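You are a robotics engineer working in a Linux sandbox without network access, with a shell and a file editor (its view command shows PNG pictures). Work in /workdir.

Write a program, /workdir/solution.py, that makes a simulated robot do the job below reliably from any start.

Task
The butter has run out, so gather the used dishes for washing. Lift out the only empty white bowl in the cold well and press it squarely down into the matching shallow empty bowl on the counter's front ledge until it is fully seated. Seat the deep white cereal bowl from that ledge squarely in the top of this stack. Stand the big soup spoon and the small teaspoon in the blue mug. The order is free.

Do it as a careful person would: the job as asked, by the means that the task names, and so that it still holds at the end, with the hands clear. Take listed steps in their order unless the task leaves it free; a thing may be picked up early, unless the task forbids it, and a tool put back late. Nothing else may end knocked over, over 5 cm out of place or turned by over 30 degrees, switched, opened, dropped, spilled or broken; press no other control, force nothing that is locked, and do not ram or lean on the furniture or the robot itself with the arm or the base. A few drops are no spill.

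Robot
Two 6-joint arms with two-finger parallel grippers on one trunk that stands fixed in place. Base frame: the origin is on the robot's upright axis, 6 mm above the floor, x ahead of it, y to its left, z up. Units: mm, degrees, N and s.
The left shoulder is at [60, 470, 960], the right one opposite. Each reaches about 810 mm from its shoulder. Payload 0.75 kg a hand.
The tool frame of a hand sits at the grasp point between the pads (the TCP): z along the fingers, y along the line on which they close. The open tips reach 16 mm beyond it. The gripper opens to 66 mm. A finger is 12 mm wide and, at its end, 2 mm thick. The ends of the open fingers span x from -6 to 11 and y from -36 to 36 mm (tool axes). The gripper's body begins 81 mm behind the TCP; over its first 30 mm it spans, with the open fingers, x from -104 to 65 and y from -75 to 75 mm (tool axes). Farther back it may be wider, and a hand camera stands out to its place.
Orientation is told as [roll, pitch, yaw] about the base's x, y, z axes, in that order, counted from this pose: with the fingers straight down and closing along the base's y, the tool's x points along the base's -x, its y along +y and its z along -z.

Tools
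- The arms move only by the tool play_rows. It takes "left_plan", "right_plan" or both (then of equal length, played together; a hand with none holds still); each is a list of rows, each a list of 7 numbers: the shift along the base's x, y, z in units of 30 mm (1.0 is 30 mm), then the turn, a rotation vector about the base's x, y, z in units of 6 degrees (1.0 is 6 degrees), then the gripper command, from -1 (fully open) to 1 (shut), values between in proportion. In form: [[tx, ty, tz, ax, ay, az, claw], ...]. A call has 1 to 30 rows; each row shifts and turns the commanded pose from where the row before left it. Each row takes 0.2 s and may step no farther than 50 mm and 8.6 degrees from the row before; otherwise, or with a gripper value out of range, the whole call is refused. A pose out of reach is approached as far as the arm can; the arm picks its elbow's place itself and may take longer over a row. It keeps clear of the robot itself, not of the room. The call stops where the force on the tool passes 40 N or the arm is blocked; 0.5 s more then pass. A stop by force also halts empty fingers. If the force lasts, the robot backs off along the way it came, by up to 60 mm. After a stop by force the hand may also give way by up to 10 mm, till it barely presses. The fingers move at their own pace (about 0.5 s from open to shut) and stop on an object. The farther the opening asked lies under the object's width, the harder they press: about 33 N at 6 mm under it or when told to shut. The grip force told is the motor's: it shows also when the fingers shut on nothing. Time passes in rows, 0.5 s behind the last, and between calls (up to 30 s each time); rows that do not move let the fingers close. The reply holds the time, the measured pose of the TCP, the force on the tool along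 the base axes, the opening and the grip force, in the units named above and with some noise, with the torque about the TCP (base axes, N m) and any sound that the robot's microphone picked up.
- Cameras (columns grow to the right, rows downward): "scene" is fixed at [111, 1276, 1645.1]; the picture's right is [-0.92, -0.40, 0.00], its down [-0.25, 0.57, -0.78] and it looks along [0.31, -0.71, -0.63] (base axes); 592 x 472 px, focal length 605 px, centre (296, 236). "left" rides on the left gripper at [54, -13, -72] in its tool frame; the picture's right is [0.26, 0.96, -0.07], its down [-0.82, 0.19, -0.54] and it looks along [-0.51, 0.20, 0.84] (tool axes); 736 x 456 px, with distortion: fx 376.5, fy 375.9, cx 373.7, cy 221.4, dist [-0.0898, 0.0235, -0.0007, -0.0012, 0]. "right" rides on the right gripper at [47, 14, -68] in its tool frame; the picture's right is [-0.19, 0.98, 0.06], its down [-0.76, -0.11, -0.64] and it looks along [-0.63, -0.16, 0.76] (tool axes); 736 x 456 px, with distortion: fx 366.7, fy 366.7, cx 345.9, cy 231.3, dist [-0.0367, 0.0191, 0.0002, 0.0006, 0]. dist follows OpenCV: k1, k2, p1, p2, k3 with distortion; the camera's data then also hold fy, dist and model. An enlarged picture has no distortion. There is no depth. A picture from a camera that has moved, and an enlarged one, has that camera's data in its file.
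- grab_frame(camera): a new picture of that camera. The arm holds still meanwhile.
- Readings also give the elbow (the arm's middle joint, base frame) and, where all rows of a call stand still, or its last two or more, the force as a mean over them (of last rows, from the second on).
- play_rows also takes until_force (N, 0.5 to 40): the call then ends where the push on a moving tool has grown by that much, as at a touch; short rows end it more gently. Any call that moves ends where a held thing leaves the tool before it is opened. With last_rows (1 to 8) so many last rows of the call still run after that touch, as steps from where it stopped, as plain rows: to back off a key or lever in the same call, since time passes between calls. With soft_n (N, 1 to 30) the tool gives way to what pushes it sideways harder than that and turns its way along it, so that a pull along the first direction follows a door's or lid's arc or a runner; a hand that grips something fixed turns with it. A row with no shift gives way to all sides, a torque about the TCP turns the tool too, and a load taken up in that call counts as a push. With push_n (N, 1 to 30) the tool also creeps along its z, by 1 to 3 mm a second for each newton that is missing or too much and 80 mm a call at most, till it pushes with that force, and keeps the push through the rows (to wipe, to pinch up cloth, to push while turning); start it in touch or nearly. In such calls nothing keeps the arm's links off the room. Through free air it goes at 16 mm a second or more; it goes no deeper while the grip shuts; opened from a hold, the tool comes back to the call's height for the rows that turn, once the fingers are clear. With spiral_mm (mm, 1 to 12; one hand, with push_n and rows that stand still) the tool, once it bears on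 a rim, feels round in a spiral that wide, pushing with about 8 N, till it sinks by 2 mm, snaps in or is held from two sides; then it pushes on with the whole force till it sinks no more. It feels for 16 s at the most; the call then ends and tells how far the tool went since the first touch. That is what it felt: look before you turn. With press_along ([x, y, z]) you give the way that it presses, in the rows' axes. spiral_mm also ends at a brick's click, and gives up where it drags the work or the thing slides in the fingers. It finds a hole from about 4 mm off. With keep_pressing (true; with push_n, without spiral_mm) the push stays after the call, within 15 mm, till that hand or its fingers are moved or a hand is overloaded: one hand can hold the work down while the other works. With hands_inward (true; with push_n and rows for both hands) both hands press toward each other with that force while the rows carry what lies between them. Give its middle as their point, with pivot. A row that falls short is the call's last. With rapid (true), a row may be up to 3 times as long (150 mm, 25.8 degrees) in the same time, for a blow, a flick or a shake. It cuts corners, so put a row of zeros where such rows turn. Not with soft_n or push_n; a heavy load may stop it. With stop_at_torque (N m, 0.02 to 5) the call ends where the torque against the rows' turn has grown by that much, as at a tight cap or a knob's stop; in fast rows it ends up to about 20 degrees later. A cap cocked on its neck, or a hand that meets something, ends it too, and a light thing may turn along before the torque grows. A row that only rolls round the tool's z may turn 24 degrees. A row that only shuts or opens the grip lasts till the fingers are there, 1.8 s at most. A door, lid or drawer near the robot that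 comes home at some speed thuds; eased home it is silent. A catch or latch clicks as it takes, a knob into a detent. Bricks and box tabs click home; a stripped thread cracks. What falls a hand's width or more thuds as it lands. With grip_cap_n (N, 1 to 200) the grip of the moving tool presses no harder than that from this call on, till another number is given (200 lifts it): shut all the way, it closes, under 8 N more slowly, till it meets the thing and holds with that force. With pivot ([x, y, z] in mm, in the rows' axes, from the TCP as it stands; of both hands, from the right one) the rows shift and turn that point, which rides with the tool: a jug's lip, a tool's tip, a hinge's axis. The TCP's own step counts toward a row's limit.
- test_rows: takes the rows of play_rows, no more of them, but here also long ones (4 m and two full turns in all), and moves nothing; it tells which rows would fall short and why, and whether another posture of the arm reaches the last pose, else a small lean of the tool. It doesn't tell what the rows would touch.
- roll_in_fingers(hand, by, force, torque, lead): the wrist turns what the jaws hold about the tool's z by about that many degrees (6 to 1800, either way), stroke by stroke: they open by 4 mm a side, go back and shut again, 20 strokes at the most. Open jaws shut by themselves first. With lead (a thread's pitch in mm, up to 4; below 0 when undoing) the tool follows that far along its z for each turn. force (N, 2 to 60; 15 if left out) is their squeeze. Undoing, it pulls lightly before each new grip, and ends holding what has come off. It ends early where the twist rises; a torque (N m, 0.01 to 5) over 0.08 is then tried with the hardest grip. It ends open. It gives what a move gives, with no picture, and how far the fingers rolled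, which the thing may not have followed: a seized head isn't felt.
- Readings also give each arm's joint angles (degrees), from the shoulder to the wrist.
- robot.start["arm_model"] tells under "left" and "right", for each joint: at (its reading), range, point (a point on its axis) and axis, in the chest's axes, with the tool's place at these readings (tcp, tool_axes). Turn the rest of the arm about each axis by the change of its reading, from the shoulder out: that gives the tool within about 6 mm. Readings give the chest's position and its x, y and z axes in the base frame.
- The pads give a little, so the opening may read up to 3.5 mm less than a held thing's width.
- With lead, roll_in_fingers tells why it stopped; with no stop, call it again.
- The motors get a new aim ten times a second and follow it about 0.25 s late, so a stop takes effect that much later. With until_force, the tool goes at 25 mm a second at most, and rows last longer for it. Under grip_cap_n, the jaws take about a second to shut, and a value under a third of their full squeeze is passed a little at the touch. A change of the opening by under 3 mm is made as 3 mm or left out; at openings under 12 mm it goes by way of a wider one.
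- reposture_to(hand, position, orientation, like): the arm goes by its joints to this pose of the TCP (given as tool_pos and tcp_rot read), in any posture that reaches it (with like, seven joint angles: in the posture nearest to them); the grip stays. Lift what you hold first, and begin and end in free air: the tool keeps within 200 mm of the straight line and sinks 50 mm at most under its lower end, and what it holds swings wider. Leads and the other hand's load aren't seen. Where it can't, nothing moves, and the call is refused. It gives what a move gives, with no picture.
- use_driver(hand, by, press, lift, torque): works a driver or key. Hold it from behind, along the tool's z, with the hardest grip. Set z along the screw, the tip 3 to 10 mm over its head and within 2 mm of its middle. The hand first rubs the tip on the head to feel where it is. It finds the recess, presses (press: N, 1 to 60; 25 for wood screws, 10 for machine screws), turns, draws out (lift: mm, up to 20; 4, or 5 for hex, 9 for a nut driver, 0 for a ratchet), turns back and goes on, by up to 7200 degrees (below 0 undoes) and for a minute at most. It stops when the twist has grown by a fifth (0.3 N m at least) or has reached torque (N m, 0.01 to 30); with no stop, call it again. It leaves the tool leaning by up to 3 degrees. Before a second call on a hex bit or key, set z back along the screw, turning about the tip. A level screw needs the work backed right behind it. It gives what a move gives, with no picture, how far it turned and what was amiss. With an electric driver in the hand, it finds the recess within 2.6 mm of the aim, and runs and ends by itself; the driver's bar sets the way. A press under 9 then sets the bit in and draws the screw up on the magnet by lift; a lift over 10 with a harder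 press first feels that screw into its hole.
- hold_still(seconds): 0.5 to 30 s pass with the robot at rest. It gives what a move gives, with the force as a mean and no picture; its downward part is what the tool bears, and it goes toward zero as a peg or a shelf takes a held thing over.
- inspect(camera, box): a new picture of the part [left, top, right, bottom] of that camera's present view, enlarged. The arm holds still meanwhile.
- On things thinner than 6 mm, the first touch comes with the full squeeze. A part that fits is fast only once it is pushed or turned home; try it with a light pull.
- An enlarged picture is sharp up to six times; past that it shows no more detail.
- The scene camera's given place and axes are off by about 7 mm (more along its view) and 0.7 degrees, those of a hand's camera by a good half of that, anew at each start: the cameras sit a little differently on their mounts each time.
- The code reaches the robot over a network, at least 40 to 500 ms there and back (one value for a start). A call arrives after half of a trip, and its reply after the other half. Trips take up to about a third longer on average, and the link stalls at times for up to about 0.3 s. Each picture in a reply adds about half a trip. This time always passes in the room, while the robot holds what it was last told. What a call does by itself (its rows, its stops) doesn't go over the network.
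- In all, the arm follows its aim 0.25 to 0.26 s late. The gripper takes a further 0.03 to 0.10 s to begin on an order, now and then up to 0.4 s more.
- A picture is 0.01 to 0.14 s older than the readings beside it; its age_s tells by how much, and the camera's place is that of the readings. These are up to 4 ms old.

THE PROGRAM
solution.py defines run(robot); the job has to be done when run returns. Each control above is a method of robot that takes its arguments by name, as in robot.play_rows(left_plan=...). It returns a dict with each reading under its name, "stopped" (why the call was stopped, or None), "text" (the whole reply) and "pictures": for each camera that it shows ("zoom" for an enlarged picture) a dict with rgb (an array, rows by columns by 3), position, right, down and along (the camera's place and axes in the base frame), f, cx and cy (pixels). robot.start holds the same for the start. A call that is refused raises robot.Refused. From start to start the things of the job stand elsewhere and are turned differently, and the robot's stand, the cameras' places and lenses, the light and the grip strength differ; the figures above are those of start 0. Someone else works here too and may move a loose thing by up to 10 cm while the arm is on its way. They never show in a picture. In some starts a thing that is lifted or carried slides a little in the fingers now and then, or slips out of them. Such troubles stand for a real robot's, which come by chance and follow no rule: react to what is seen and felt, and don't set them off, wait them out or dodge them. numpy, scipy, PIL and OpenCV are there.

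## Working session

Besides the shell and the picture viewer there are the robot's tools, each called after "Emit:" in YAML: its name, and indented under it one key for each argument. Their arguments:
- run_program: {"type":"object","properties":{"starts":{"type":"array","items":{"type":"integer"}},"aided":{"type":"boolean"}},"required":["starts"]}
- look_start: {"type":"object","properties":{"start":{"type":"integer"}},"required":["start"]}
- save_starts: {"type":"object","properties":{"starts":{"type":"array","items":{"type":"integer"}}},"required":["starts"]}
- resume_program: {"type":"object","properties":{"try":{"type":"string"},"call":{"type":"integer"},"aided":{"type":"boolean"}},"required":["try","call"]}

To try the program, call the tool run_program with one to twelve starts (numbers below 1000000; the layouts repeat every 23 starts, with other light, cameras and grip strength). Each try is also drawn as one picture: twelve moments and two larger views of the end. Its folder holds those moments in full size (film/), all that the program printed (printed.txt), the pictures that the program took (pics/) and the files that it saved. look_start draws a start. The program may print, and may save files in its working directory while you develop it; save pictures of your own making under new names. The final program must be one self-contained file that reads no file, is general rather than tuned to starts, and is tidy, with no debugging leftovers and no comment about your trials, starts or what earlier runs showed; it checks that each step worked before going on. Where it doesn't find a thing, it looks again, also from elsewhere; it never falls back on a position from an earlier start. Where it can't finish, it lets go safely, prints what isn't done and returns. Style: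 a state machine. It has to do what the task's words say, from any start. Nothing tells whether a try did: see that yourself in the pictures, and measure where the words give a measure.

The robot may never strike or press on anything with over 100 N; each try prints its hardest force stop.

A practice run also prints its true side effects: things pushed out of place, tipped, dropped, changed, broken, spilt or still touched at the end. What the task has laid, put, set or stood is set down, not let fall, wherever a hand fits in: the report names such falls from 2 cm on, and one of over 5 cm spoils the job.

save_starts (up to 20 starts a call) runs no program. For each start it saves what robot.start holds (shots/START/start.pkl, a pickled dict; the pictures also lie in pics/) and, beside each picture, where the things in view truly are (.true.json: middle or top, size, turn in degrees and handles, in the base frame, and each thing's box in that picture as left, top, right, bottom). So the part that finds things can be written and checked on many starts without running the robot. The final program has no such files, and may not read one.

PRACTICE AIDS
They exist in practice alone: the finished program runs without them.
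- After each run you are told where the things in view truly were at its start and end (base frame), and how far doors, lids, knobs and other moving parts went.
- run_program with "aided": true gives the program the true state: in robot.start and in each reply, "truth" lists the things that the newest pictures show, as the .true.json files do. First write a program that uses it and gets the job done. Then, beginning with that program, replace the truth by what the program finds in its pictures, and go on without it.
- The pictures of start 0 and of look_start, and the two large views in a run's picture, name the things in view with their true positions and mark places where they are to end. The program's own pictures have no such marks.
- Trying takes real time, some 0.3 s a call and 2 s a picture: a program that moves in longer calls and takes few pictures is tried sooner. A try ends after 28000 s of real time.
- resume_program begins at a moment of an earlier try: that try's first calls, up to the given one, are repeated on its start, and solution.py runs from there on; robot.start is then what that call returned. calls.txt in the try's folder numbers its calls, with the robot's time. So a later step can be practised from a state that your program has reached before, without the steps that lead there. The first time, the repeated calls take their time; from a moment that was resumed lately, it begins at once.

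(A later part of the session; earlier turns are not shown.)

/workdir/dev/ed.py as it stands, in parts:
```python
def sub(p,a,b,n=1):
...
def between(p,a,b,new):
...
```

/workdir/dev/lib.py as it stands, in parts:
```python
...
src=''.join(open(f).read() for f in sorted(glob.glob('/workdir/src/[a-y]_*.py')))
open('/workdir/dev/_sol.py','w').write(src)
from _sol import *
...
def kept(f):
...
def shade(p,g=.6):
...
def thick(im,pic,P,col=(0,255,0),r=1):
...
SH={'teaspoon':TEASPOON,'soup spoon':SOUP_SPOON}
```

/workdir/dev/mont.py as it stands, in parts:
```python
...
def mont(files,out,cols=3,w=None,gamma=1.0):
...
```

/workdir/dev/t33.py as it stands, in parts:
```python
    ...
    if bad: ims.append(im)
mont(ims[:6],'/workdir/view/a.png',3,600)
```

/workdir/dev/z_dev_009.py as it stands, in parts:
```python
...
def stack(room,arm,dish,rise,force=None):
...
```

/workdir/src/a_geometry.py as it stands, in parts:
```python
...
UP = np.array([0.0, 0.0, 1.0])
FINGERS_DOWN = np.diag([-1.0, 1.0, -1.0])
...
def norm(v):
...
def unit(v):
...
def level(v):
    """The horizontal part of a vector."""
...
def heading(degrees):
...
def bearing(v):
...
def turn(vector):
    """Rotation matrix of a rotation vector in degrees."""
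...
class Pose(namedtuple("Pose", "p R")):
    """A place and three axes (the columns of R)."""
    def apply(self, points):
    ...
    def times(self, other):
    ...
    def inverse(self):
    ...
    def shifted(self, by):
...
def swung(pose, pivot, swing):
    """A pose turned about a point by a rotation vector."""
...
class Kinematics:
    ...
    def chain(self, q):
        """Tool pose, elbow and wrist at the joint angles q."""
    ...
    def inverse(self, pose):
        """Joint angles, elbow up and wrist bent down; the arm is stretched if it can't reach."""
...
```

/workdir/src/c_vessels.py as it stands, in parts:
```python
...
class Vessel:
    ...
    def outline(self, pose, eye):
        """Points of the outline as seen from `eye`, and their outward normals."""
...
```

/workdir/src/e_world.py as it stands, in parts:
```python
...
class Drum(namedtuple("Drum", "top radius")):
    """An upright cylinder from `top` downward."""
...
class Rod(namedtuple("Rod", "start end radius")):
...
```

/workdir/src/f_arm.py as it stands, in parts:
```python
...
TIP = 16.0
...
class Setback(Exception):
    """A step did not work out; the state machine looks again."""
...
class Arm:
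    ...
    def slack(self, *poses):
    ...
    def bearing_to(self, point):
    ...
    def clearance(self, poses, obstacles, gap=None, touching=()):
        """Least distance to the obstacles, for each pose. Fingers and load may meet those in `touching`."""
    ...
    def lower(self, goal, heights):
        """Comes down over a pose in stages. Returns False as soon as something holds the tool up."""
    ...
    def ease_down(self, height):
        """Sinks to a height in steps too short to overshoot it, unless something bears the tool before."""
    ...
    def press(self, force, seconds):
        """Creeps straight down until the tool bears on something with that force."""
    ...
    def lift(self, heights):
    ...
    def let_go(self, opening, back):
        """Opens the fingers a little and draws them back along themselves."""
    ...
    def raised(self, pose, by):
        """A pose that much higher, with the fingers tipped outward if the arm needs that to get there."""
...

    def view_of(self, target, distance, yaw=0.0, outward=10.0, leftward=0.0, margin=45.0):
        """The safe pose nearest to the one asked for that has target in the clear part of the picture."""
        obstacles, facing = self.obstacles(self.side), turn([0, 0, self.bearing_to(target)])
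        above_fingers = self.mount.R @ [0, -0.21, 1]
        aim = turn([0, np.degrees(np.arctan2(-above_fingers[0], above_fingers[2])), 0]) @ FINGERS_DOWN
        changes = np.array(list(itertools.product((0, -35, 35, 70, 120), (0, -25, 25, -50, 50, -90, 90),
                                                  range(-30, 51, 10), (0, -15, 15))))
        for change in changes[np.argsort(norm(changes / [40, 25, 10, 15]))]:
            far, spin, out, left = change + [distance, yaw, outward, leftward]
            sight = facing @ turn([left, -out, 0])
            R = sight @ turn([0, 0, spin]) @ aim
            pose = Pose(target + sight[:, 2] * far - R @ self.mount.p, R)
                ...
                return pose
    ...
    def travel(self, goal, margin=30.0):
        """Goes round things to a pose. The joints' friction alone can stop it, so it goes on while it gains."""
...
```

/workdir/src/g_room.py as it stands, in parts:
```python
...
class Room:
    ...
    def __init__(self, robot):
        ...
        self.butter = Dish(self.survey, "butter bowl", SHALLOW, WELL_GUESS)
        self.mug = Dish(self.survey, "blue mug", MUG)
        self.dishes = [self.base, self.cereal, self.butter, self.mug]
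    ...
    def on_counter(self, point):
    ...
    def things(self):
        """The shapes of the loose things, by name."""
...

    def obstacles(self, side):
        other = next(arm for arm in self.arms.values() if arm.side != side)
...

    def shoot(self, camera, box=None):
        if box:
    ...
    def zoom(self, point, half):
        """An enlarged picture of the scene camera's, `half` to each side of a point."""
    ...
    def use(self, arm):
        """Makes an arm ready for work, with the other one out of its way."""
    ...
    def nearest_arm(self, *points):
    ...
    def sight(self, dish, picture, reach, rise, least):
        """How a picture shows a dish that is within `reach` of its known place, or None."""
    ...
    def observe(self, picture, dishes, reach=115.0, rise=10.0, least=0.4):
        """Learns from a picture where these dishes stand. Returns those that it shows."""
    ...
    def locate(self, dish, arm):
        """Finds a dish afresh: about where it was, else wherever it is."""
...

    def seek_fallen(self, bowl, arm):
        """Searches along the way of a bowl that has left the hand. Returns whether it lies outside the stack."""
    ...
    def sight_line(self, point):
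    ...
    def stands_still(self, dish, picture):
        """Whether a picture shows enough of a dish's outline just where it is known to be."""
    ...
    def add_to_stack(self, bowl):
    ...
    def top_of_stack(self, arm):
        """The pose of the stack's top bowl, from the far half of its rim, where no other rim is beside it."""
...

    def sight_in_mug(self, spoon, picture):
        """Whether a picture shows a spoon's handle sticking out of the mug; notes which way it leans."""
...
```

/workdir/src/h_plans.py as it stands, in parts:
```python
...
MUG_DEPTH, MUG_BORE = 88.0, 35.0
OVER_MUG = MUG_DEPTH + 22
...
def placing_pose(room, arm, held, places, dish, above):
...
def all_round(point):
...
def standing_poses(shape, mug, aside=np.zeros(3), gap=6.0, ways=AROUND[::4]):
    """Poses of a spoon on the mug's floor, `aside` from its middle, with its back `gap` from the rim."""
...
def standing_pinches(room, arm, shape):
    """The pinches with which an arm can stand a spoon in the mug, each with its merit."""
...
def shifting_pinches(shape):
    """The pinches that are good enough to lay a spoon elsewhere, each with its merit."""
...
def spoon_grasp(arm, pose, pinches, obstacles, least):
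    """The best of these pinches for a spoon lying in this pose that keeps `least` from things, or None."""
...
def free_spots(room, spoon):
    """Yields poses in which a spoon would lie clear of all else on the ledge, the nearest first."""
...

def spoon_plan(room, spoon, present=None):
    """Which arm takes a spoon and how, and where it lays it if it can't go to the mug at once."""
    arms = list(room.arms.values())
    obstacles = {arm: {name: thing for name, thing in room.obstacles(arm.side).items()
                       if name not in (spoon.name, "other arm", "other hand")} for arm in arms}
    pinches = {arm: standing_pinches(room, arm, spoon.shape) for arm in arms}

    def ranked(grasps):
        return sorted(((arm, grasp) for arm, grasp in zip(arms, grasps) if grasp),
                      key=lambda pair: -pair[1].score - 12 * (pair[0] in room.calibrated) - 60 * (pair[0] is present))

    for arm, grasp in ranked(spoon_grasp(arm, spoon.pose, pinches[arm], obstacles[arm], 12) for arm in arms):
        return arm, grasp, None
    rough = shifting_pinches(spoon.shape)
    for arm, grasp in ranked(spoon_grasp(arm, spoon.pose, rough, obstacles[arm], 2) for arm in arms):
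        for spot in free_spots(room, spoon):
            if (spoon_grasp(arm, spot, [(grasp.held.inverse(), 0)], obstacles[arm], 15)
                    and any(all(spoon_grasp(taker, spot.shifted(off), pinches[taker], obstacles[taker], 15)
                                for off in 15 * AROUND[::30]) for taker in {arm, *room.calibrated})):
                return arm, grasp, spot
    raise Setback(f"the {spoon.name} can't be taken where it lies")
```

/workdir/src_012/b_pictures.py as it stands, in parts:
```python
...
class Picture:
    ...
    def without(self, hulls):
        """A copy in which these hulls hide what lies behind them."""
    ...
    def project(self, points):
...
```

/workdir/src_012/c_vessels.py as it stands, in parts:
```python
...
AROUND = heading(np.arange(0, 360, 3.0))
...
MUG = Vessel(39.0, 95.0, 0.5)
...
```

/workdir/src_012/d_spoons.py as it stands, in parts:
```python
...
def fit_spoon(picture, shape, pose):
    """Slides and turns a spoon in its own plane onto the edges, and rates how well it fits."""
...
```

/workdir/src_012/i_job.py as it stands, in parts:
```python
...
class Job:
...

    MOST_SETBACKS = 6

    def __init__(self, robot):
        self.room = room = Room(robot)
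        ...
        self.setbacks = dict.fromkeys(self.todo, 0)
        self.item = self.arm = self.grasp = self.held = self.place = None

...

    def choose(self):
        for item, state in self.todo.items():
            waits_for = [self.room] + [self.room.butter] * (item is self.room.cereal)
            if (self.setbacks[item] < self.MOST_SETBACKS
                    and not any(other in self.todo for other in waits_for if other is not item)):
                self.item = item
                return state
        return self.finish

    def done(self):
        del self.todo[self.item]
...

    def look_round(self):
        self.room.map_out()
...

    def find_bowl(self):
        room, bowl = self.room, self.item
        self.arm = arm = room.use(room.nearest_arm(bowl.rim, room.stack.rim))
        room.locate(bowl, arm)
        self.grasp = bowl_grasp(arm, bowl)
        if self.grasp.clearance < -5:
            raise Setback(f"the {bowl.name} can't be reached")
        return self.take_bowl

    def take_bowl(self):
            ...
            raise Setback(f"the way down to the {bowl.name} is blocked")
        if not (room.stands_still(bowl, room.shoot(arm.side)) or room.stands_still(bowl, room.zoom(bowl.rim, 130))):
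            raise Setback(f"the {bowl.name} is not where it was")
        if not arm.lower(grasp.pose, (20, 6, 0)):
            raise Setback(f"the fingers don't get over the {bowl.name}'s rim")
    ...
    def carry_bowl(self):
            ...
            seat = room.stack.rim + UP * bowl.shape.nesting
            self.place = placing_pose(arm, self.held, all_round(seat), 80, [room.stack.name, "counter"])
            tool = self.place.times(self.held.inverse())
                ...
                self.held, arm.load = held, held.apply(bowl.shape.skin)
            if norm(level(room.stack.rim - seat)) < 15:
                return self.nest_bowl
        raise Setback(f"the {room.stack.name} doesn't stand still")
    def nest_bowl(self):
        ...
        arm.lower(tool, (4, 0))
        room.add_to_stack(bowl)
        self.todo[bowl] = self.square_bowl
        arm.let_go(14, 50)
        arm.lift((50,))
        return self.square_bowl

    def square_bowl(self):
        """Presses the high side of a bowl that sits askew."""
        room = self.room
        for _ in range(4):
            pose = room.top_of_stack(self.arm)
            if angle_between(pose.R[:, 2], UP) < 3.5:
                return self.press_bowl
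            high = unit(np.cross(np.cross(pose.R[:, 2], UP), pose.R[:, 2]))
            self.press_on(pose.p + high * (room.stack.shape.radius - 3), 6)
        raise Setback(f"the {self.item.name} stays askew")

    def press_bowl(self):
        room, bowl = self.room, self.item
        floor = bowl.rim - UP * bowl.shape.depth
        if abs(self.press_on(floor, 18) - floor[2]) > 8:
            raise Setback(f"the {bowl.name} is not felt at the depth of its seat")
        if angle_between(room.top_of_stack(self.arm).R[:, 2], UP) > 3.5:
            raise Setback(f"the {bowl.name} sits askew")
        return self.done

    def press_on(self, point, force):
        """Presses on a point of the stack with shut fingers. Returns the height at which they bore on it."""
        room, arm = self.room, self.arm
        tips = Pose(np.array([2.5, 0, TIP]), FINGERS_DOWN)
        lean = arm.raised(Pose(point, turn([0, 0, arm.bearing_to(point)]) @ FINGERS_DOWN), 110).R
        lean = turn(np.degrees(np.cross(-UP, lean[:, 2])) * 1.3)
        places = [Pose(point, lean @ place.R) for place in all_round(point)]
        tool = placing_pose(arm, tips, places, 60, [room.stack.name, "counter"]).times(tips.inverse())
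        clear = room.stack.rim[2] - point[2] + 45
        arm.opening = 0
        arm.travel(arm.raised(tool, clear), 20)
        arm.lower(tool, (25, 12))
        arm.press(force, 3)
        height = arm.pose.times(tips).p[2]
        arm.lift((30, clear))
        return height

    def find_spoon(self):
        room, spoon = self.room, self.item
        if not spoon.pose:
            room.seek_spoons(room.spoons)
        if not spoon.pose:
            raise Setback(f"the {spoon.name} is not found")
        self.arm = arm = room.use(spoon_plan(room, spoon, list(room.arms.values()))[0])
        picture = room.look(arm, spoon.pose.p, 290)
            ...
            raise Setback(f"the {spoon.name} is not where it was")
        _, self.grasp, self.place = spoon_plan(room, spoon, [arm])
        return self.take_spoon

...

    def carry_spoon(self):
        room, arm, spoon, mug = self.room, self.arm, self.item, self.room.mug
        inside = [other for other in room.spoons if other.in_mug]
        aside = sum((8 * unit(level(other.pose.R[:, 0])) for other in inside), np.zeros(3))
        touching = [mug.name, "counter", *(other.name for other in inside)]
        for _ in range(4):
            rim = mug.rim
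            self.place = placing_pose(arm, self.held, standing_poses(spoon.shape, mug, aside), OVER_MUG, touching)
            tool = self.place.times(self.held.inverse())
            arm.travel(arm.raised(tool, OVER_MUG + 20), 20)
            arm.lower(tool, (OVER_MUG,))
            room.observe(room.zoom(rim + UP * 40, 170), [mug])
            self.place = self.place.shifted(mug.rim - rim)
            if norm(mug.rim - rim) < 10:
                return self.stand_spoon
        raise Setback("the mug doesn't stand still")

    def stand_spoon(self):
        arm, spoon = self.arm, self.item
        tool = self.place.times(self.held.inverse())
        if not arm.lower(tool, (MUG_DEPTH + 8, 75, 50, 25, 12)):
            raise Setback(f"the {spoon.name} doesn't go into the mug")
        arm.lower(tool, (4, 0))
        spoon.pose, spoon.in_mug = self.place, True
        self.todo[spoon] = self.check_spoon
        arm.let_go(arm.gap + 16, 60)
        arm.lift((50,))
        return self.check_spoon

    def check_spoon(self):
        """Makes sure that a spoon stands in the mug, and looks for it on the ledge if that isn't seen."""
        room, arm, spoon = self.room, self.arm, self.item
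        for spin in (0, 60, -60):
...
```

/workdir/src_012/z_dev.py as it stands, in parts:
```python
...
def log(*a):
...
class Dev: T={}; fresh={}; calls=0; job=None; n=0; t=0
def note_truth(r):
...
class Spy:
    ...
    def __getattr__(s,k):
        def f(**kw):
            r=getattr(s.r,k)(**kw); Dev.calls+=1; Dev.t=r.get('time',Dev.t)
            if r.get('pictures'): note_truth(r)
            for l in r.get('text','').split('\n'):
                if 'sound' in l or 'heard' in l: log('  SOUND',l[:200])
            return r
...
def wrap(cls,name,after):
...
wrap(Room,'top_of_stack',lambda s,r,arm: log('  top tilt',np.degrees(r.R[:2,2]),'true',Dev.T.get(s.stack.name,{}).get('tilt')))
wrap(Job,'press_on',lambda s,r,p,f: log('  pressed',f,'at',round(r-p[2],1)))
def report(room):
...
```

```bash
cd /workdir && cat > /tmp/e.py <<'E'
import sys; sys.path.insert(0,'/workdir/dev')
from ed import *
between('g_room.py','    def obstacles(','    def shoot(','''    def obstacles(self, side=None):
        """The things and the counter and, for the arm on one side, the other arm."""
        obstacles = {**self.things(), "counter": self.counter or Drum(self.on_counter(UP), 5000)}
        for other in self.arms.values():
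            if side and other.side != side:
                _, elbow, wrist = other.kinematics.chain(other.told_joints)
                obstacles.update(arm=Rod(elbow, wrist, 50), hand=Rod(wrist, other.told.apply([0, 0, -80]), 120))
        return obstacles

''')
between('h_plans.py','def spoon_plan(',None,'''def spoon_plan(room, spoon, present=None):
    """Which arm takes a spoon and how, and where it lays it if it can't go to the mug at once."""
    arms = list(room.arms.values())
    obstacles = {name: thing for name, thing in room.obstacles().items() if name != spoon.name}
    pinches = {arm: standing_pinches(room, arm, spoon.shape) for arm in arms}

    def ranked(grasps):
        return sorted(((arm, grasp) for arm, grasp in zip(arms, grasps) if grasp),
                      key=lambda pair: -pair[1].score - 12 * (pair[0] in room.calibrated) - 60 * (pair[0] is present))

    for arm, grasp in ranked(spoon_grasp(arm, spoon.pose, pinches[arm], obstacles, 12) for arm in arms):
        return arm, grasp, None
    rough = shifting_pinches(spoon.shape)
    for arm, grasp in ranked(spoon_grasp(arm, spoon.pose, rough, obstacles, 2) for arm in arms):
        for spot in free_spots(room, spoon):
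            if (spoon_grasp(arm, spot, [(grasp.held.inverse(), 0)], obstacles, 15)
                    and any(all(spoon_grasp(taker, spot.shifted(off), pinches[taker], obstacles, 15)
                                for off in 15 * AROUND[::30]) for taker in {arm, *room.calibrated})):
                return arm, grasp, spot
    raise Setback(f"the {spoon.name} can't be taken where it lies")


''')
between('i_job.py','    def choose(','    def done(','''    def choose(self):
        room = self.room
        for item, state in self.todo.items():
            waits = room in self.todo or (item is room.cereal and room.stack is room.base)
            if self.setbacks[item] < self.MOST_SETBACKS and (item is room or not waits):
                self.item = item
                return state
        return self.finish

''')
between('i_job.py','    def find_bowl(','        self.grasp = bowl_grasp','''    def find_bowl(self):
        room, bowl = self.room, self.item
        if not bowl.known and not room.seek_fallen(bowl, self.arm):
            return self.count_in_stack
        self.arm = arm = room.use(room.nearest_arm(bowl.rim, room.stack.rim))
        if bowl.pose.tilt < 5:
            room.locate(bowl, arm)
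''')
sub('i_job.py','''        if not (room.stands_still(bowl, room.shoot(arm.side)) or room.stands_still(bowl, room.zoom(bowl.rim, 130))):
            raise Setback(f"the {bowl.name} is not where it was")
''','''        self.make_sure_of(bowl)
''')
sub('i_job.py','''    def look_round(''','''    def make_sure_of(self, dish):
        """Turns back if a dish can't be seen in its place, unless a fresh look has shown it there since."""
        room = self.room
        if not (room.stands_still(dish, room.zoom(dish.rim, 130)) or room.stands_still(dish, room.shoot(self.arm.side))
                or any(norm(dish.rim - place) < 8 for place in self.doubted)):
            self.doubted.append(dish.rim)
            raise Setback(f"the {dish.name} is not seen where it was")

    def look_round(''')
sub('i_job.py','''        self.item = self.arm =''','''        self.doubted = []
        self.item = self.arm =''')
sub('i_job.py','''placing_pose(arm, self.held, all_round(seat), 80, [room.stack.name, "counter"])''','''placing_pose(room, arm, self.held, all_round(seat), room.stack, 80)''')
sub('i_job.py','''            if norm(level(room.stack.rim - seat)) < 15:
''','''            if not seen:
                room.find_again(room.stack, arm)
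            if norm(level(room.stack.rim - seat)) < 15:
''')
between('i_job.py','        room.add_to_stack(bowl)','    def find_spoon(','''        arm.let_go(14, 50)
        arm.lift((50,))
        return self.count_in_stack

    def count_in_stack(self):
        self.room.add_to_stack(self.item)
        self.todo[self.item] = self.square_bowl
        return self.square_bowl

    def square_bowl(self):
        """Eases down the high side of a bowl that sits askew."""
        room, bowl = self.room, self.item
        pose = room.top_of_stack(self.arm)
        if pose.tilt > (self.SQUARE if self.pressed is bowl else 2 * self.SQUARE):
            high = unit(np.cross(np.cross(pose.R[:, 2], UP), pose.R[:, 2]))
            with self.fingers_over(pose.p + high * (bowl.shape.radius - 2), bearing(high) + np.array([0, 180])) as tool:
                self.arm.ease_down(tool.p[2] - high[2] * bowl.shape.radius)
            room.top_of_stack(self.arm)
        return self.press_bowl

    def press_bowl(self):
        room, arm, bowl = self.room, self.arm, self.item
        with self.fingers_over(bowl.rim - UP * bowl.shape.depth, range(0, 360, 10)) as tool:
            arm.press(18, 3)
            self.pressed, above_seat = bowl, arm.pose.p[2] - tool.p[2]
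        if abs(above_seat) > 7:
            raise Setback(f"the {bowl.name} is not felt at the depth of its seat")
        if room.top_of_stack(arm).tilt > self.SQUARE:
            raise Setback(f"the {bowl.name} sits askew")
        return self.done

    @contextlib.contextmanager
    def fingers_over(self, point, yaws):
        """Holds the shut fingers just over a point of the stack; gives the tool's pose with them on it."""
        room, arm = self.room, self.arm
        tips = Pose(np.array([2.5, 0, TIP]), FINGERS_DOWN)
        lean = arm.raised(Pose(point, turn([0, 0, arm.bearing_to(point)]) @ FINGERS_DOWN), 110).R
        lean = turn(np.degrees(np.cross(-UP, lean[:, 2])) * 1.3)
        places = [Pose(point, lean @ turn([0, 0, yaw])) for yaw in yaws]
        tool = placing_pose(room, arm, tips, places, room.stack, 60).times(tips.inverse())
        clear = max(room.stack.rim[2] - point[2], 0) + 45
        arm.opening = 0
        arm.travel(arm.raised(tool, clear), 20)
        arm.lower(tool, (25, 12))
        yield tool
        arm.lift((30, clear))

''')
sub('i_job.py','''    MOST_SETBACKS = 6
''','''    MOST_SETBACKS = 6
    SQUARE = 3.0  # the most that a seated bowl may tilt
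''')
sub('i_job.py','self.held = self.place = None','self.held = self.place = self.pressed = None')
sub('i_job.py','room.use(spoon_plan(room, spoon, list(room.arms.values()))[0])','room.use(spoon_plan(room, spoon)[0])')
sub('i_job.py','''        _, self.grasp, self.place = spoon_plan(room, spoon, [arm])
''','''        taker, self.grasp, self.place = spoon_plan(room, spoon, arm)
        if taker is not arm:
            raise Setback(f"the {spoon.name} lies better for the other arm")
''')
sub('i_job.py','''        if not spoon.pose:
            raise Setback(f"the {spoon.name} is not found")''','''        if not spoon.pose:
            self.setbacks[spoon] += 1
            raise Setback(f"the {spoon.name} is not found")''')
between('i_job.py','    def carry_spoon(','        spoon.pose, spoon.in_mug = self.place, True','''    def carry_spoon(self):
        room, arm, spoon, mug = self.room, self.arm, self.item, self.room.mug
        for _ in range(4):
            rim = mug.rim
            places = standing_poses(spoon.shape, mug, 8 * room.free_side_of_mug())
            self.place = placing_pose(room, arm, self.held, places, mug, OVER_MUG)
            tool = self.place.times(self.held.inverse())
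            arm.travel(arm.raised(tool, OVER_MUG + 20), 20)
            arm.lower(tool, (OVER_MUG,))
            if not room.observe(room.zoom(rim + UP * 60, 170), [mug]):
                room.find_again(mug, arm)
            self.place = self.place.shifted(mug.rim - rim)
            if norm(mug.rim - rim) < 10:
                return self.stand_spoon
        raise Setback("the mug doesn't stand still")

    def stand_spoon(self):
        """Lowers a spoon into the mug, working it past one that is already there."""
        room, arm, spoon = self.room, self.arm, self.item
        if not arm.lower(self.place.times(self.held.inverse()), (MUG_DEPTH + 8, 78, 60)):
            raise Setback(f"the {spoon.name} doesn't go into the mug")
        self.make_sure_of(room.mug)
        free, ahead = room.free_side_of_mug(), unit(level(self.place.R[:, 2]))
        for step in np.array([0, 7, 14]) * (1 if free @ ahead > -0.3 else -0.7):
            self.place = standing_poses(spoon.shape, room.mug, 8 * free + step * ahead, ways=[-ahead])[0]
            tool = self.place.times(self.held.inverse())
            if arm.lower(tool, (40, 24, 11)):
                arm.lower(tool, (4, 0))
                break
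        if arm.pose.p[2] - tool.p[2] > 30:
            raise Setback(f"the {spoon.name} doesn't get down to the mug's floor")
''')
sub('g_room.py','''    def seek_fallen(''','''    def find_again(self, dish, arm):
        """Finds a dish that a laden arm hides, and brings the arm back if the dish is where it was."""
        pose, rim = arm.pose, dish.rim
        arm.travel(arm.aside(self.sight_line(rim)), 20)
        if not self.observe(self.zoom(rim, 220), [dish], 160):
            raise Setback(f"the {dish.name} is not seen")
        if norm(dish.rim - rim) < 15:
            arm.travel(pose, 20)

    def seek_fallen(''')
sub('g_room.py','''    def sight_in_mug(''','''    def free_side_of_mug(self):
        """The way from the mug's middle that leads away from a spoon standing in it."""
        return sum((unit(level(spoon.pose.R[:, 2])) for spoon in self.spoons if spoon.in_mug), np.zeros(3))

    def sight_in_mug(''')
sub('f_arm.py','''    def view_of(''','''    def aside(self, sight):
        """A pose near the present one in which the arm and its load are out of a line of sight."""
        pose, obstacles = self.pose, self.obstacles(self.side)
        inward = -heading(self.bearing_to(pose.p))
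        poses = [swung(self.raised(pose.shifted(inward * back), up), self.kinematics.shoulder, UP * swing)
                 for back, up, swing in itertools.product((0, 60, 120), (20, 70), range(-24, 25, 6))]
        poses = [p for p in poses if self.slack(p) > 3 and self.clearance([p], obstacles)[0] > 20]
        return max(poses + [pose], key=lambda p: min(self.clearance([p], {"": sight})[0], 110) - norm(p.p - pose.p) / 9)

    def view_of(''')
sub('z_dev.py',"wrap(Job,'press_on',lambda s,r,p,f: log('  pressed',f,'at',round(r-p[2],1)))","wrap(Arm,'press',lambda s,r,f,t: f>10 and log('  pressed',f,'at',round(s.pose.apply([2.5,0,16])[2]-Dev.job.item.rim[2]+Dev.job.item.shape.depth,1)))\nwrap(Arm,'ease_down',lambda s,r,z: log('  eased',round(s.pose.p[2]-z,1),s.force))\nwrap(Room,'seek_fallen',lambda s,r,b,a: log('  FALLEN',r,b.rim,round(b.pose.tilt,1),Dev.T.get(b.name)))\nwrap(Room,'find_again',lambda s,r,b,a: log('  AGAIN',b.name))")
sub('z_dev.py',"            if r.get('pictures'): note_truth(r)\n","            if r.get('pictures'): note_truth(r)\n            if r.get('stopped') and 'passed its limit' not in r['stopped']: log('  STOPPED',r['stopped'][:250])\n")
E
python /tmp/e.py && ./build.sh && python -c "import solution" && cd dev && cat > t34.py <<'E'
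from lib import *
import sys
from types import SimpleNamespace as NS
from multiprocessing import Pool
def best(p,k,n,P):
    mug=NS(rim=k['rims']['blue mug']); sh=SH[n]
    others=[Pose(*v[0]).apply(SH[m].outline+4*SH[m].normals) for m,v in k['spoons'].items() if m!=n]
    q=p.without([mug.rim+MUG.skin,*others]); back=bearing(-P.R[:,2])
    fits=[(fit_spoon(q,sh,standing_poses(sh,mug,-way*slid,-8,[way])[0]),slid,d) for d in range(-72,73,6) for way in [heading(back+d)] for slid in (-10,0,10,20,30)]
    return q,max(fits,key=lambda f:f[0].handle-abs(f[2])/900)
def one(f):
    p,k=kept(f); n=k['item']
    if 'check' in f:
        if n not in k['spoons']: return
        P=Pose(*k['spoons'][n][0])
    q,(fit,slid,d)=best(p,k,n,P); t=k['T'][n]
    im=shade(q); thick(im,p,fit.pose.apply(SH[n].outline[::2]))
    c=p.project(k['rims']['blue mug']+UP*30).astype(int); im=np.pad(im,((400,400),(400,400),(0,0)))[c[1]+400-170:c[1]+570,c[0]+230:c[0]+570].copy()
    _,(neg,_,_)=best(p,k,n,swung(P,k['rims']['blue mug'],UP*180))
    cv2.putText(im,f'{f[8:24]} {fit.handle:.2f}',(3,14),0,.5,(255,255,0),2)
    return f"{f[8:24]} {f[-5]} {n[:3]} {fit.handle:.2f} neg {neg.handle:.2f} slid {slid} tilt {fit.pose.tilt:.0f}/{t['tilt']} yaw {(bearing(fit.pose.R[:,2])-t['yaw']+180)%360-180:.0f}",fit.handle,im
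with Pool(2) as P: R=[r for r in P.map(one,sorted(sum((glob.glob(f'../runs/{r}_*/k*check_spoon_?.pkl') for r in sys.argv[1:]),[]))) if r]
for r in R: print(r[0])
mont([r[2] for r in sorted(R,key=lambda r:r[1])[:15]],'/workdir/view/a.png',5,340)
E
OMP_NUM_THREADS=1 python t34.py 011 012
```

```text
1933 solution.py
011_start19/k106 l tea 0.21 neg 0.11 slid 20 tilt 59/72 yaw 3
011_start19/k107 s tea 0.00 neg -0.20 slid -10 tilt 76/72 yaw 3
011_start19/k109 l tea 0.64 neg 0.45 slid 10 tilt 64/72 yaw 9
011_start19/k110 s tea 0.00 neg -0.08 slid -10 tilt 76/72 yaw 3
011_start19/k138 l sou 0.57 neg 0.11 slid -10 tilt 78/59 yaw -1
011_start19/k139 s sou 0.04 neg -0.22 slid 20 tilt 61/59 yaw 5
011_start19/k141 l sou 0.60 neg 0.37 slid 0 tilt 72/59 yaw -7
011_start19/k142 s sou 0.09 neg -0.22 slid 30 tilt 56/59 yaw -1
011_start20/k108 l tea 0.61 neg 0.05 slid 0 tilt 70/72 yaw -3
011_start20/k109 s tea 0.68 neg 0.00 slid 20 tilt 59/72 yaw -3
011_start20/k137 l sou 0.78 neg 0.15 slid 20 tilt 61/56 yaw 5
011_start20/k138 s sou 0.74 neg 0.02 slid 30 tilt 56/56 yaw -1
011_start5/k184_ r tea 0.64 neg 0.07 slid 30 tilt 55/58 yaw -8
011_start5/k185_ s tea 0.00 neg 0.00 slid 20 tilt 59/58 yaw 22
011_start5/k214_ r sou 0.77 neg 0.00 slid 10 tilt 66/58 yaw 5
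011_start5/k215_ s sou 0.00 neg -0.13 slid 0 tilt 72/58 yaw 5
011_start6/k122_ r tea 0.55 neg 0.15 slid 10 tilt 64/77 yaw -5
011_start6/k123_ s tea 0.10 neg 0.00 slid -10 tilt 76/77 yaw 13
011_start6/k151_ r sou 0.63 neg 0.16 slid 10 tilt 66/60 yaw -9
011_start6/k152_ s sou 0.25 neg 0.07 slid 30 tilt 56/60 yaw -9
011_start6/k154_ r sou 0.55 neg 0.15 slid -10 tilt 78/60 yaw -21
011_start6/k155_ s sou 0.23 neg 0.06 slid 30 tilt 56/60 yaw -9
012_start19/k126 l tea 0.61 neg 0.14 slid 0 tilt 70/72 yaw 3
012_start19/k127 s tea 0.00 neg -0.22 slid -10 tilt 76/72 yaw 3
012_start19/k155 l sou 0.53 neg 0.09 slid -10 tilt 78/57 yaw -2
012_start19/k156 s sou 0.10 neg -0.20 slid 30 tilt 56/57 yaw 4
012_start19/k158 l sou 0.61 neg 0.26 slid -10 tilt 78/57 yaw -14
012_start19/k159 s sou 0.01 neg -0.19 slid 30 tilt 56/57 yaw 10
012_start22/k162 r tea 0.78 neg 0.04 slid -10 tilt 76/74 yaw -2
012_start22/k163 s tea 0.43 neg 0.00 slid 10 tilt 64/74 yaw 10
012_start22/k194 l sou 0.51 neg 0.01 slid 30 tilt 56/72 yaw 0
012_start22/k195 s sou 0.00 neg -0.18 slid 0 tilt 72/72 yaw 6
012_start22/k197 l sou 0.44 neg 0.03 slid -10 tilt 78/72 yaw -12
012_start22/k198 s sou 0.04 neg -0.12 slid 10 tilt 66/72 yaw 0
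012_start22/k201 l sou 0.81 neg 0.00 slid 30 tilt 56/72 yaw -6
012_start22/k202 s sou 0.04 neg -0.14 slid 10 tilt 66/72 yaw 0
012_start4/k155_ r tea 0.32 neg 0.00 slid 20 tilt 59/60 yaw 4
012_start4/k156_ s tea 0.00 neg -0.09 slid -10 tilt 76/60 yaw 22
012_start4/k158_ r tea 0.54 neg 0.00 slid 30 tilt 55/60 yaw 10
012_start4/k159_ s tea 0.00 neg -0.09 slid -10 tilt 76/60 yaw 22
012_start4/k162_ r tea 0.70 neg 0.00 slid -10 tilt 76/60 yaw -2
012_start4/k163_ s tea 0.00 neg -0.09 slid -10 tilt 76/60 yaw 22
012_start4/k214_ l sou 0.50 neg 0.10 slid 20 tilt 61/72 yaw -11
012_start4/k215_ s sou 0.56 neg 0.00 slid 20 tilt 61/72 yaw -11
012_start4/k217_ l sou 0.28 neg 0.08 slid 30 tilt 56/72 yaw 49
012_start4/k218_ s sou 0.56 neg -0.01 slid 30 tilt 56/72 yaw -17
012_start4/k221_ l sou 0.90 neg 0.03 slid 0 tilt 72/72 yaw -5
012_start4/k222_ s sou 0.51 neg 0.00 slid 20 tilt 61/72 yaw -11
012_start9/k146_ l tea 0.53 neg 0.10 slid 0 tilt 70/72 yaw 1
012_start9/k147_ s tea 0.11 neg 0.05 slid 10 tilt 64/72 yaw -5
```

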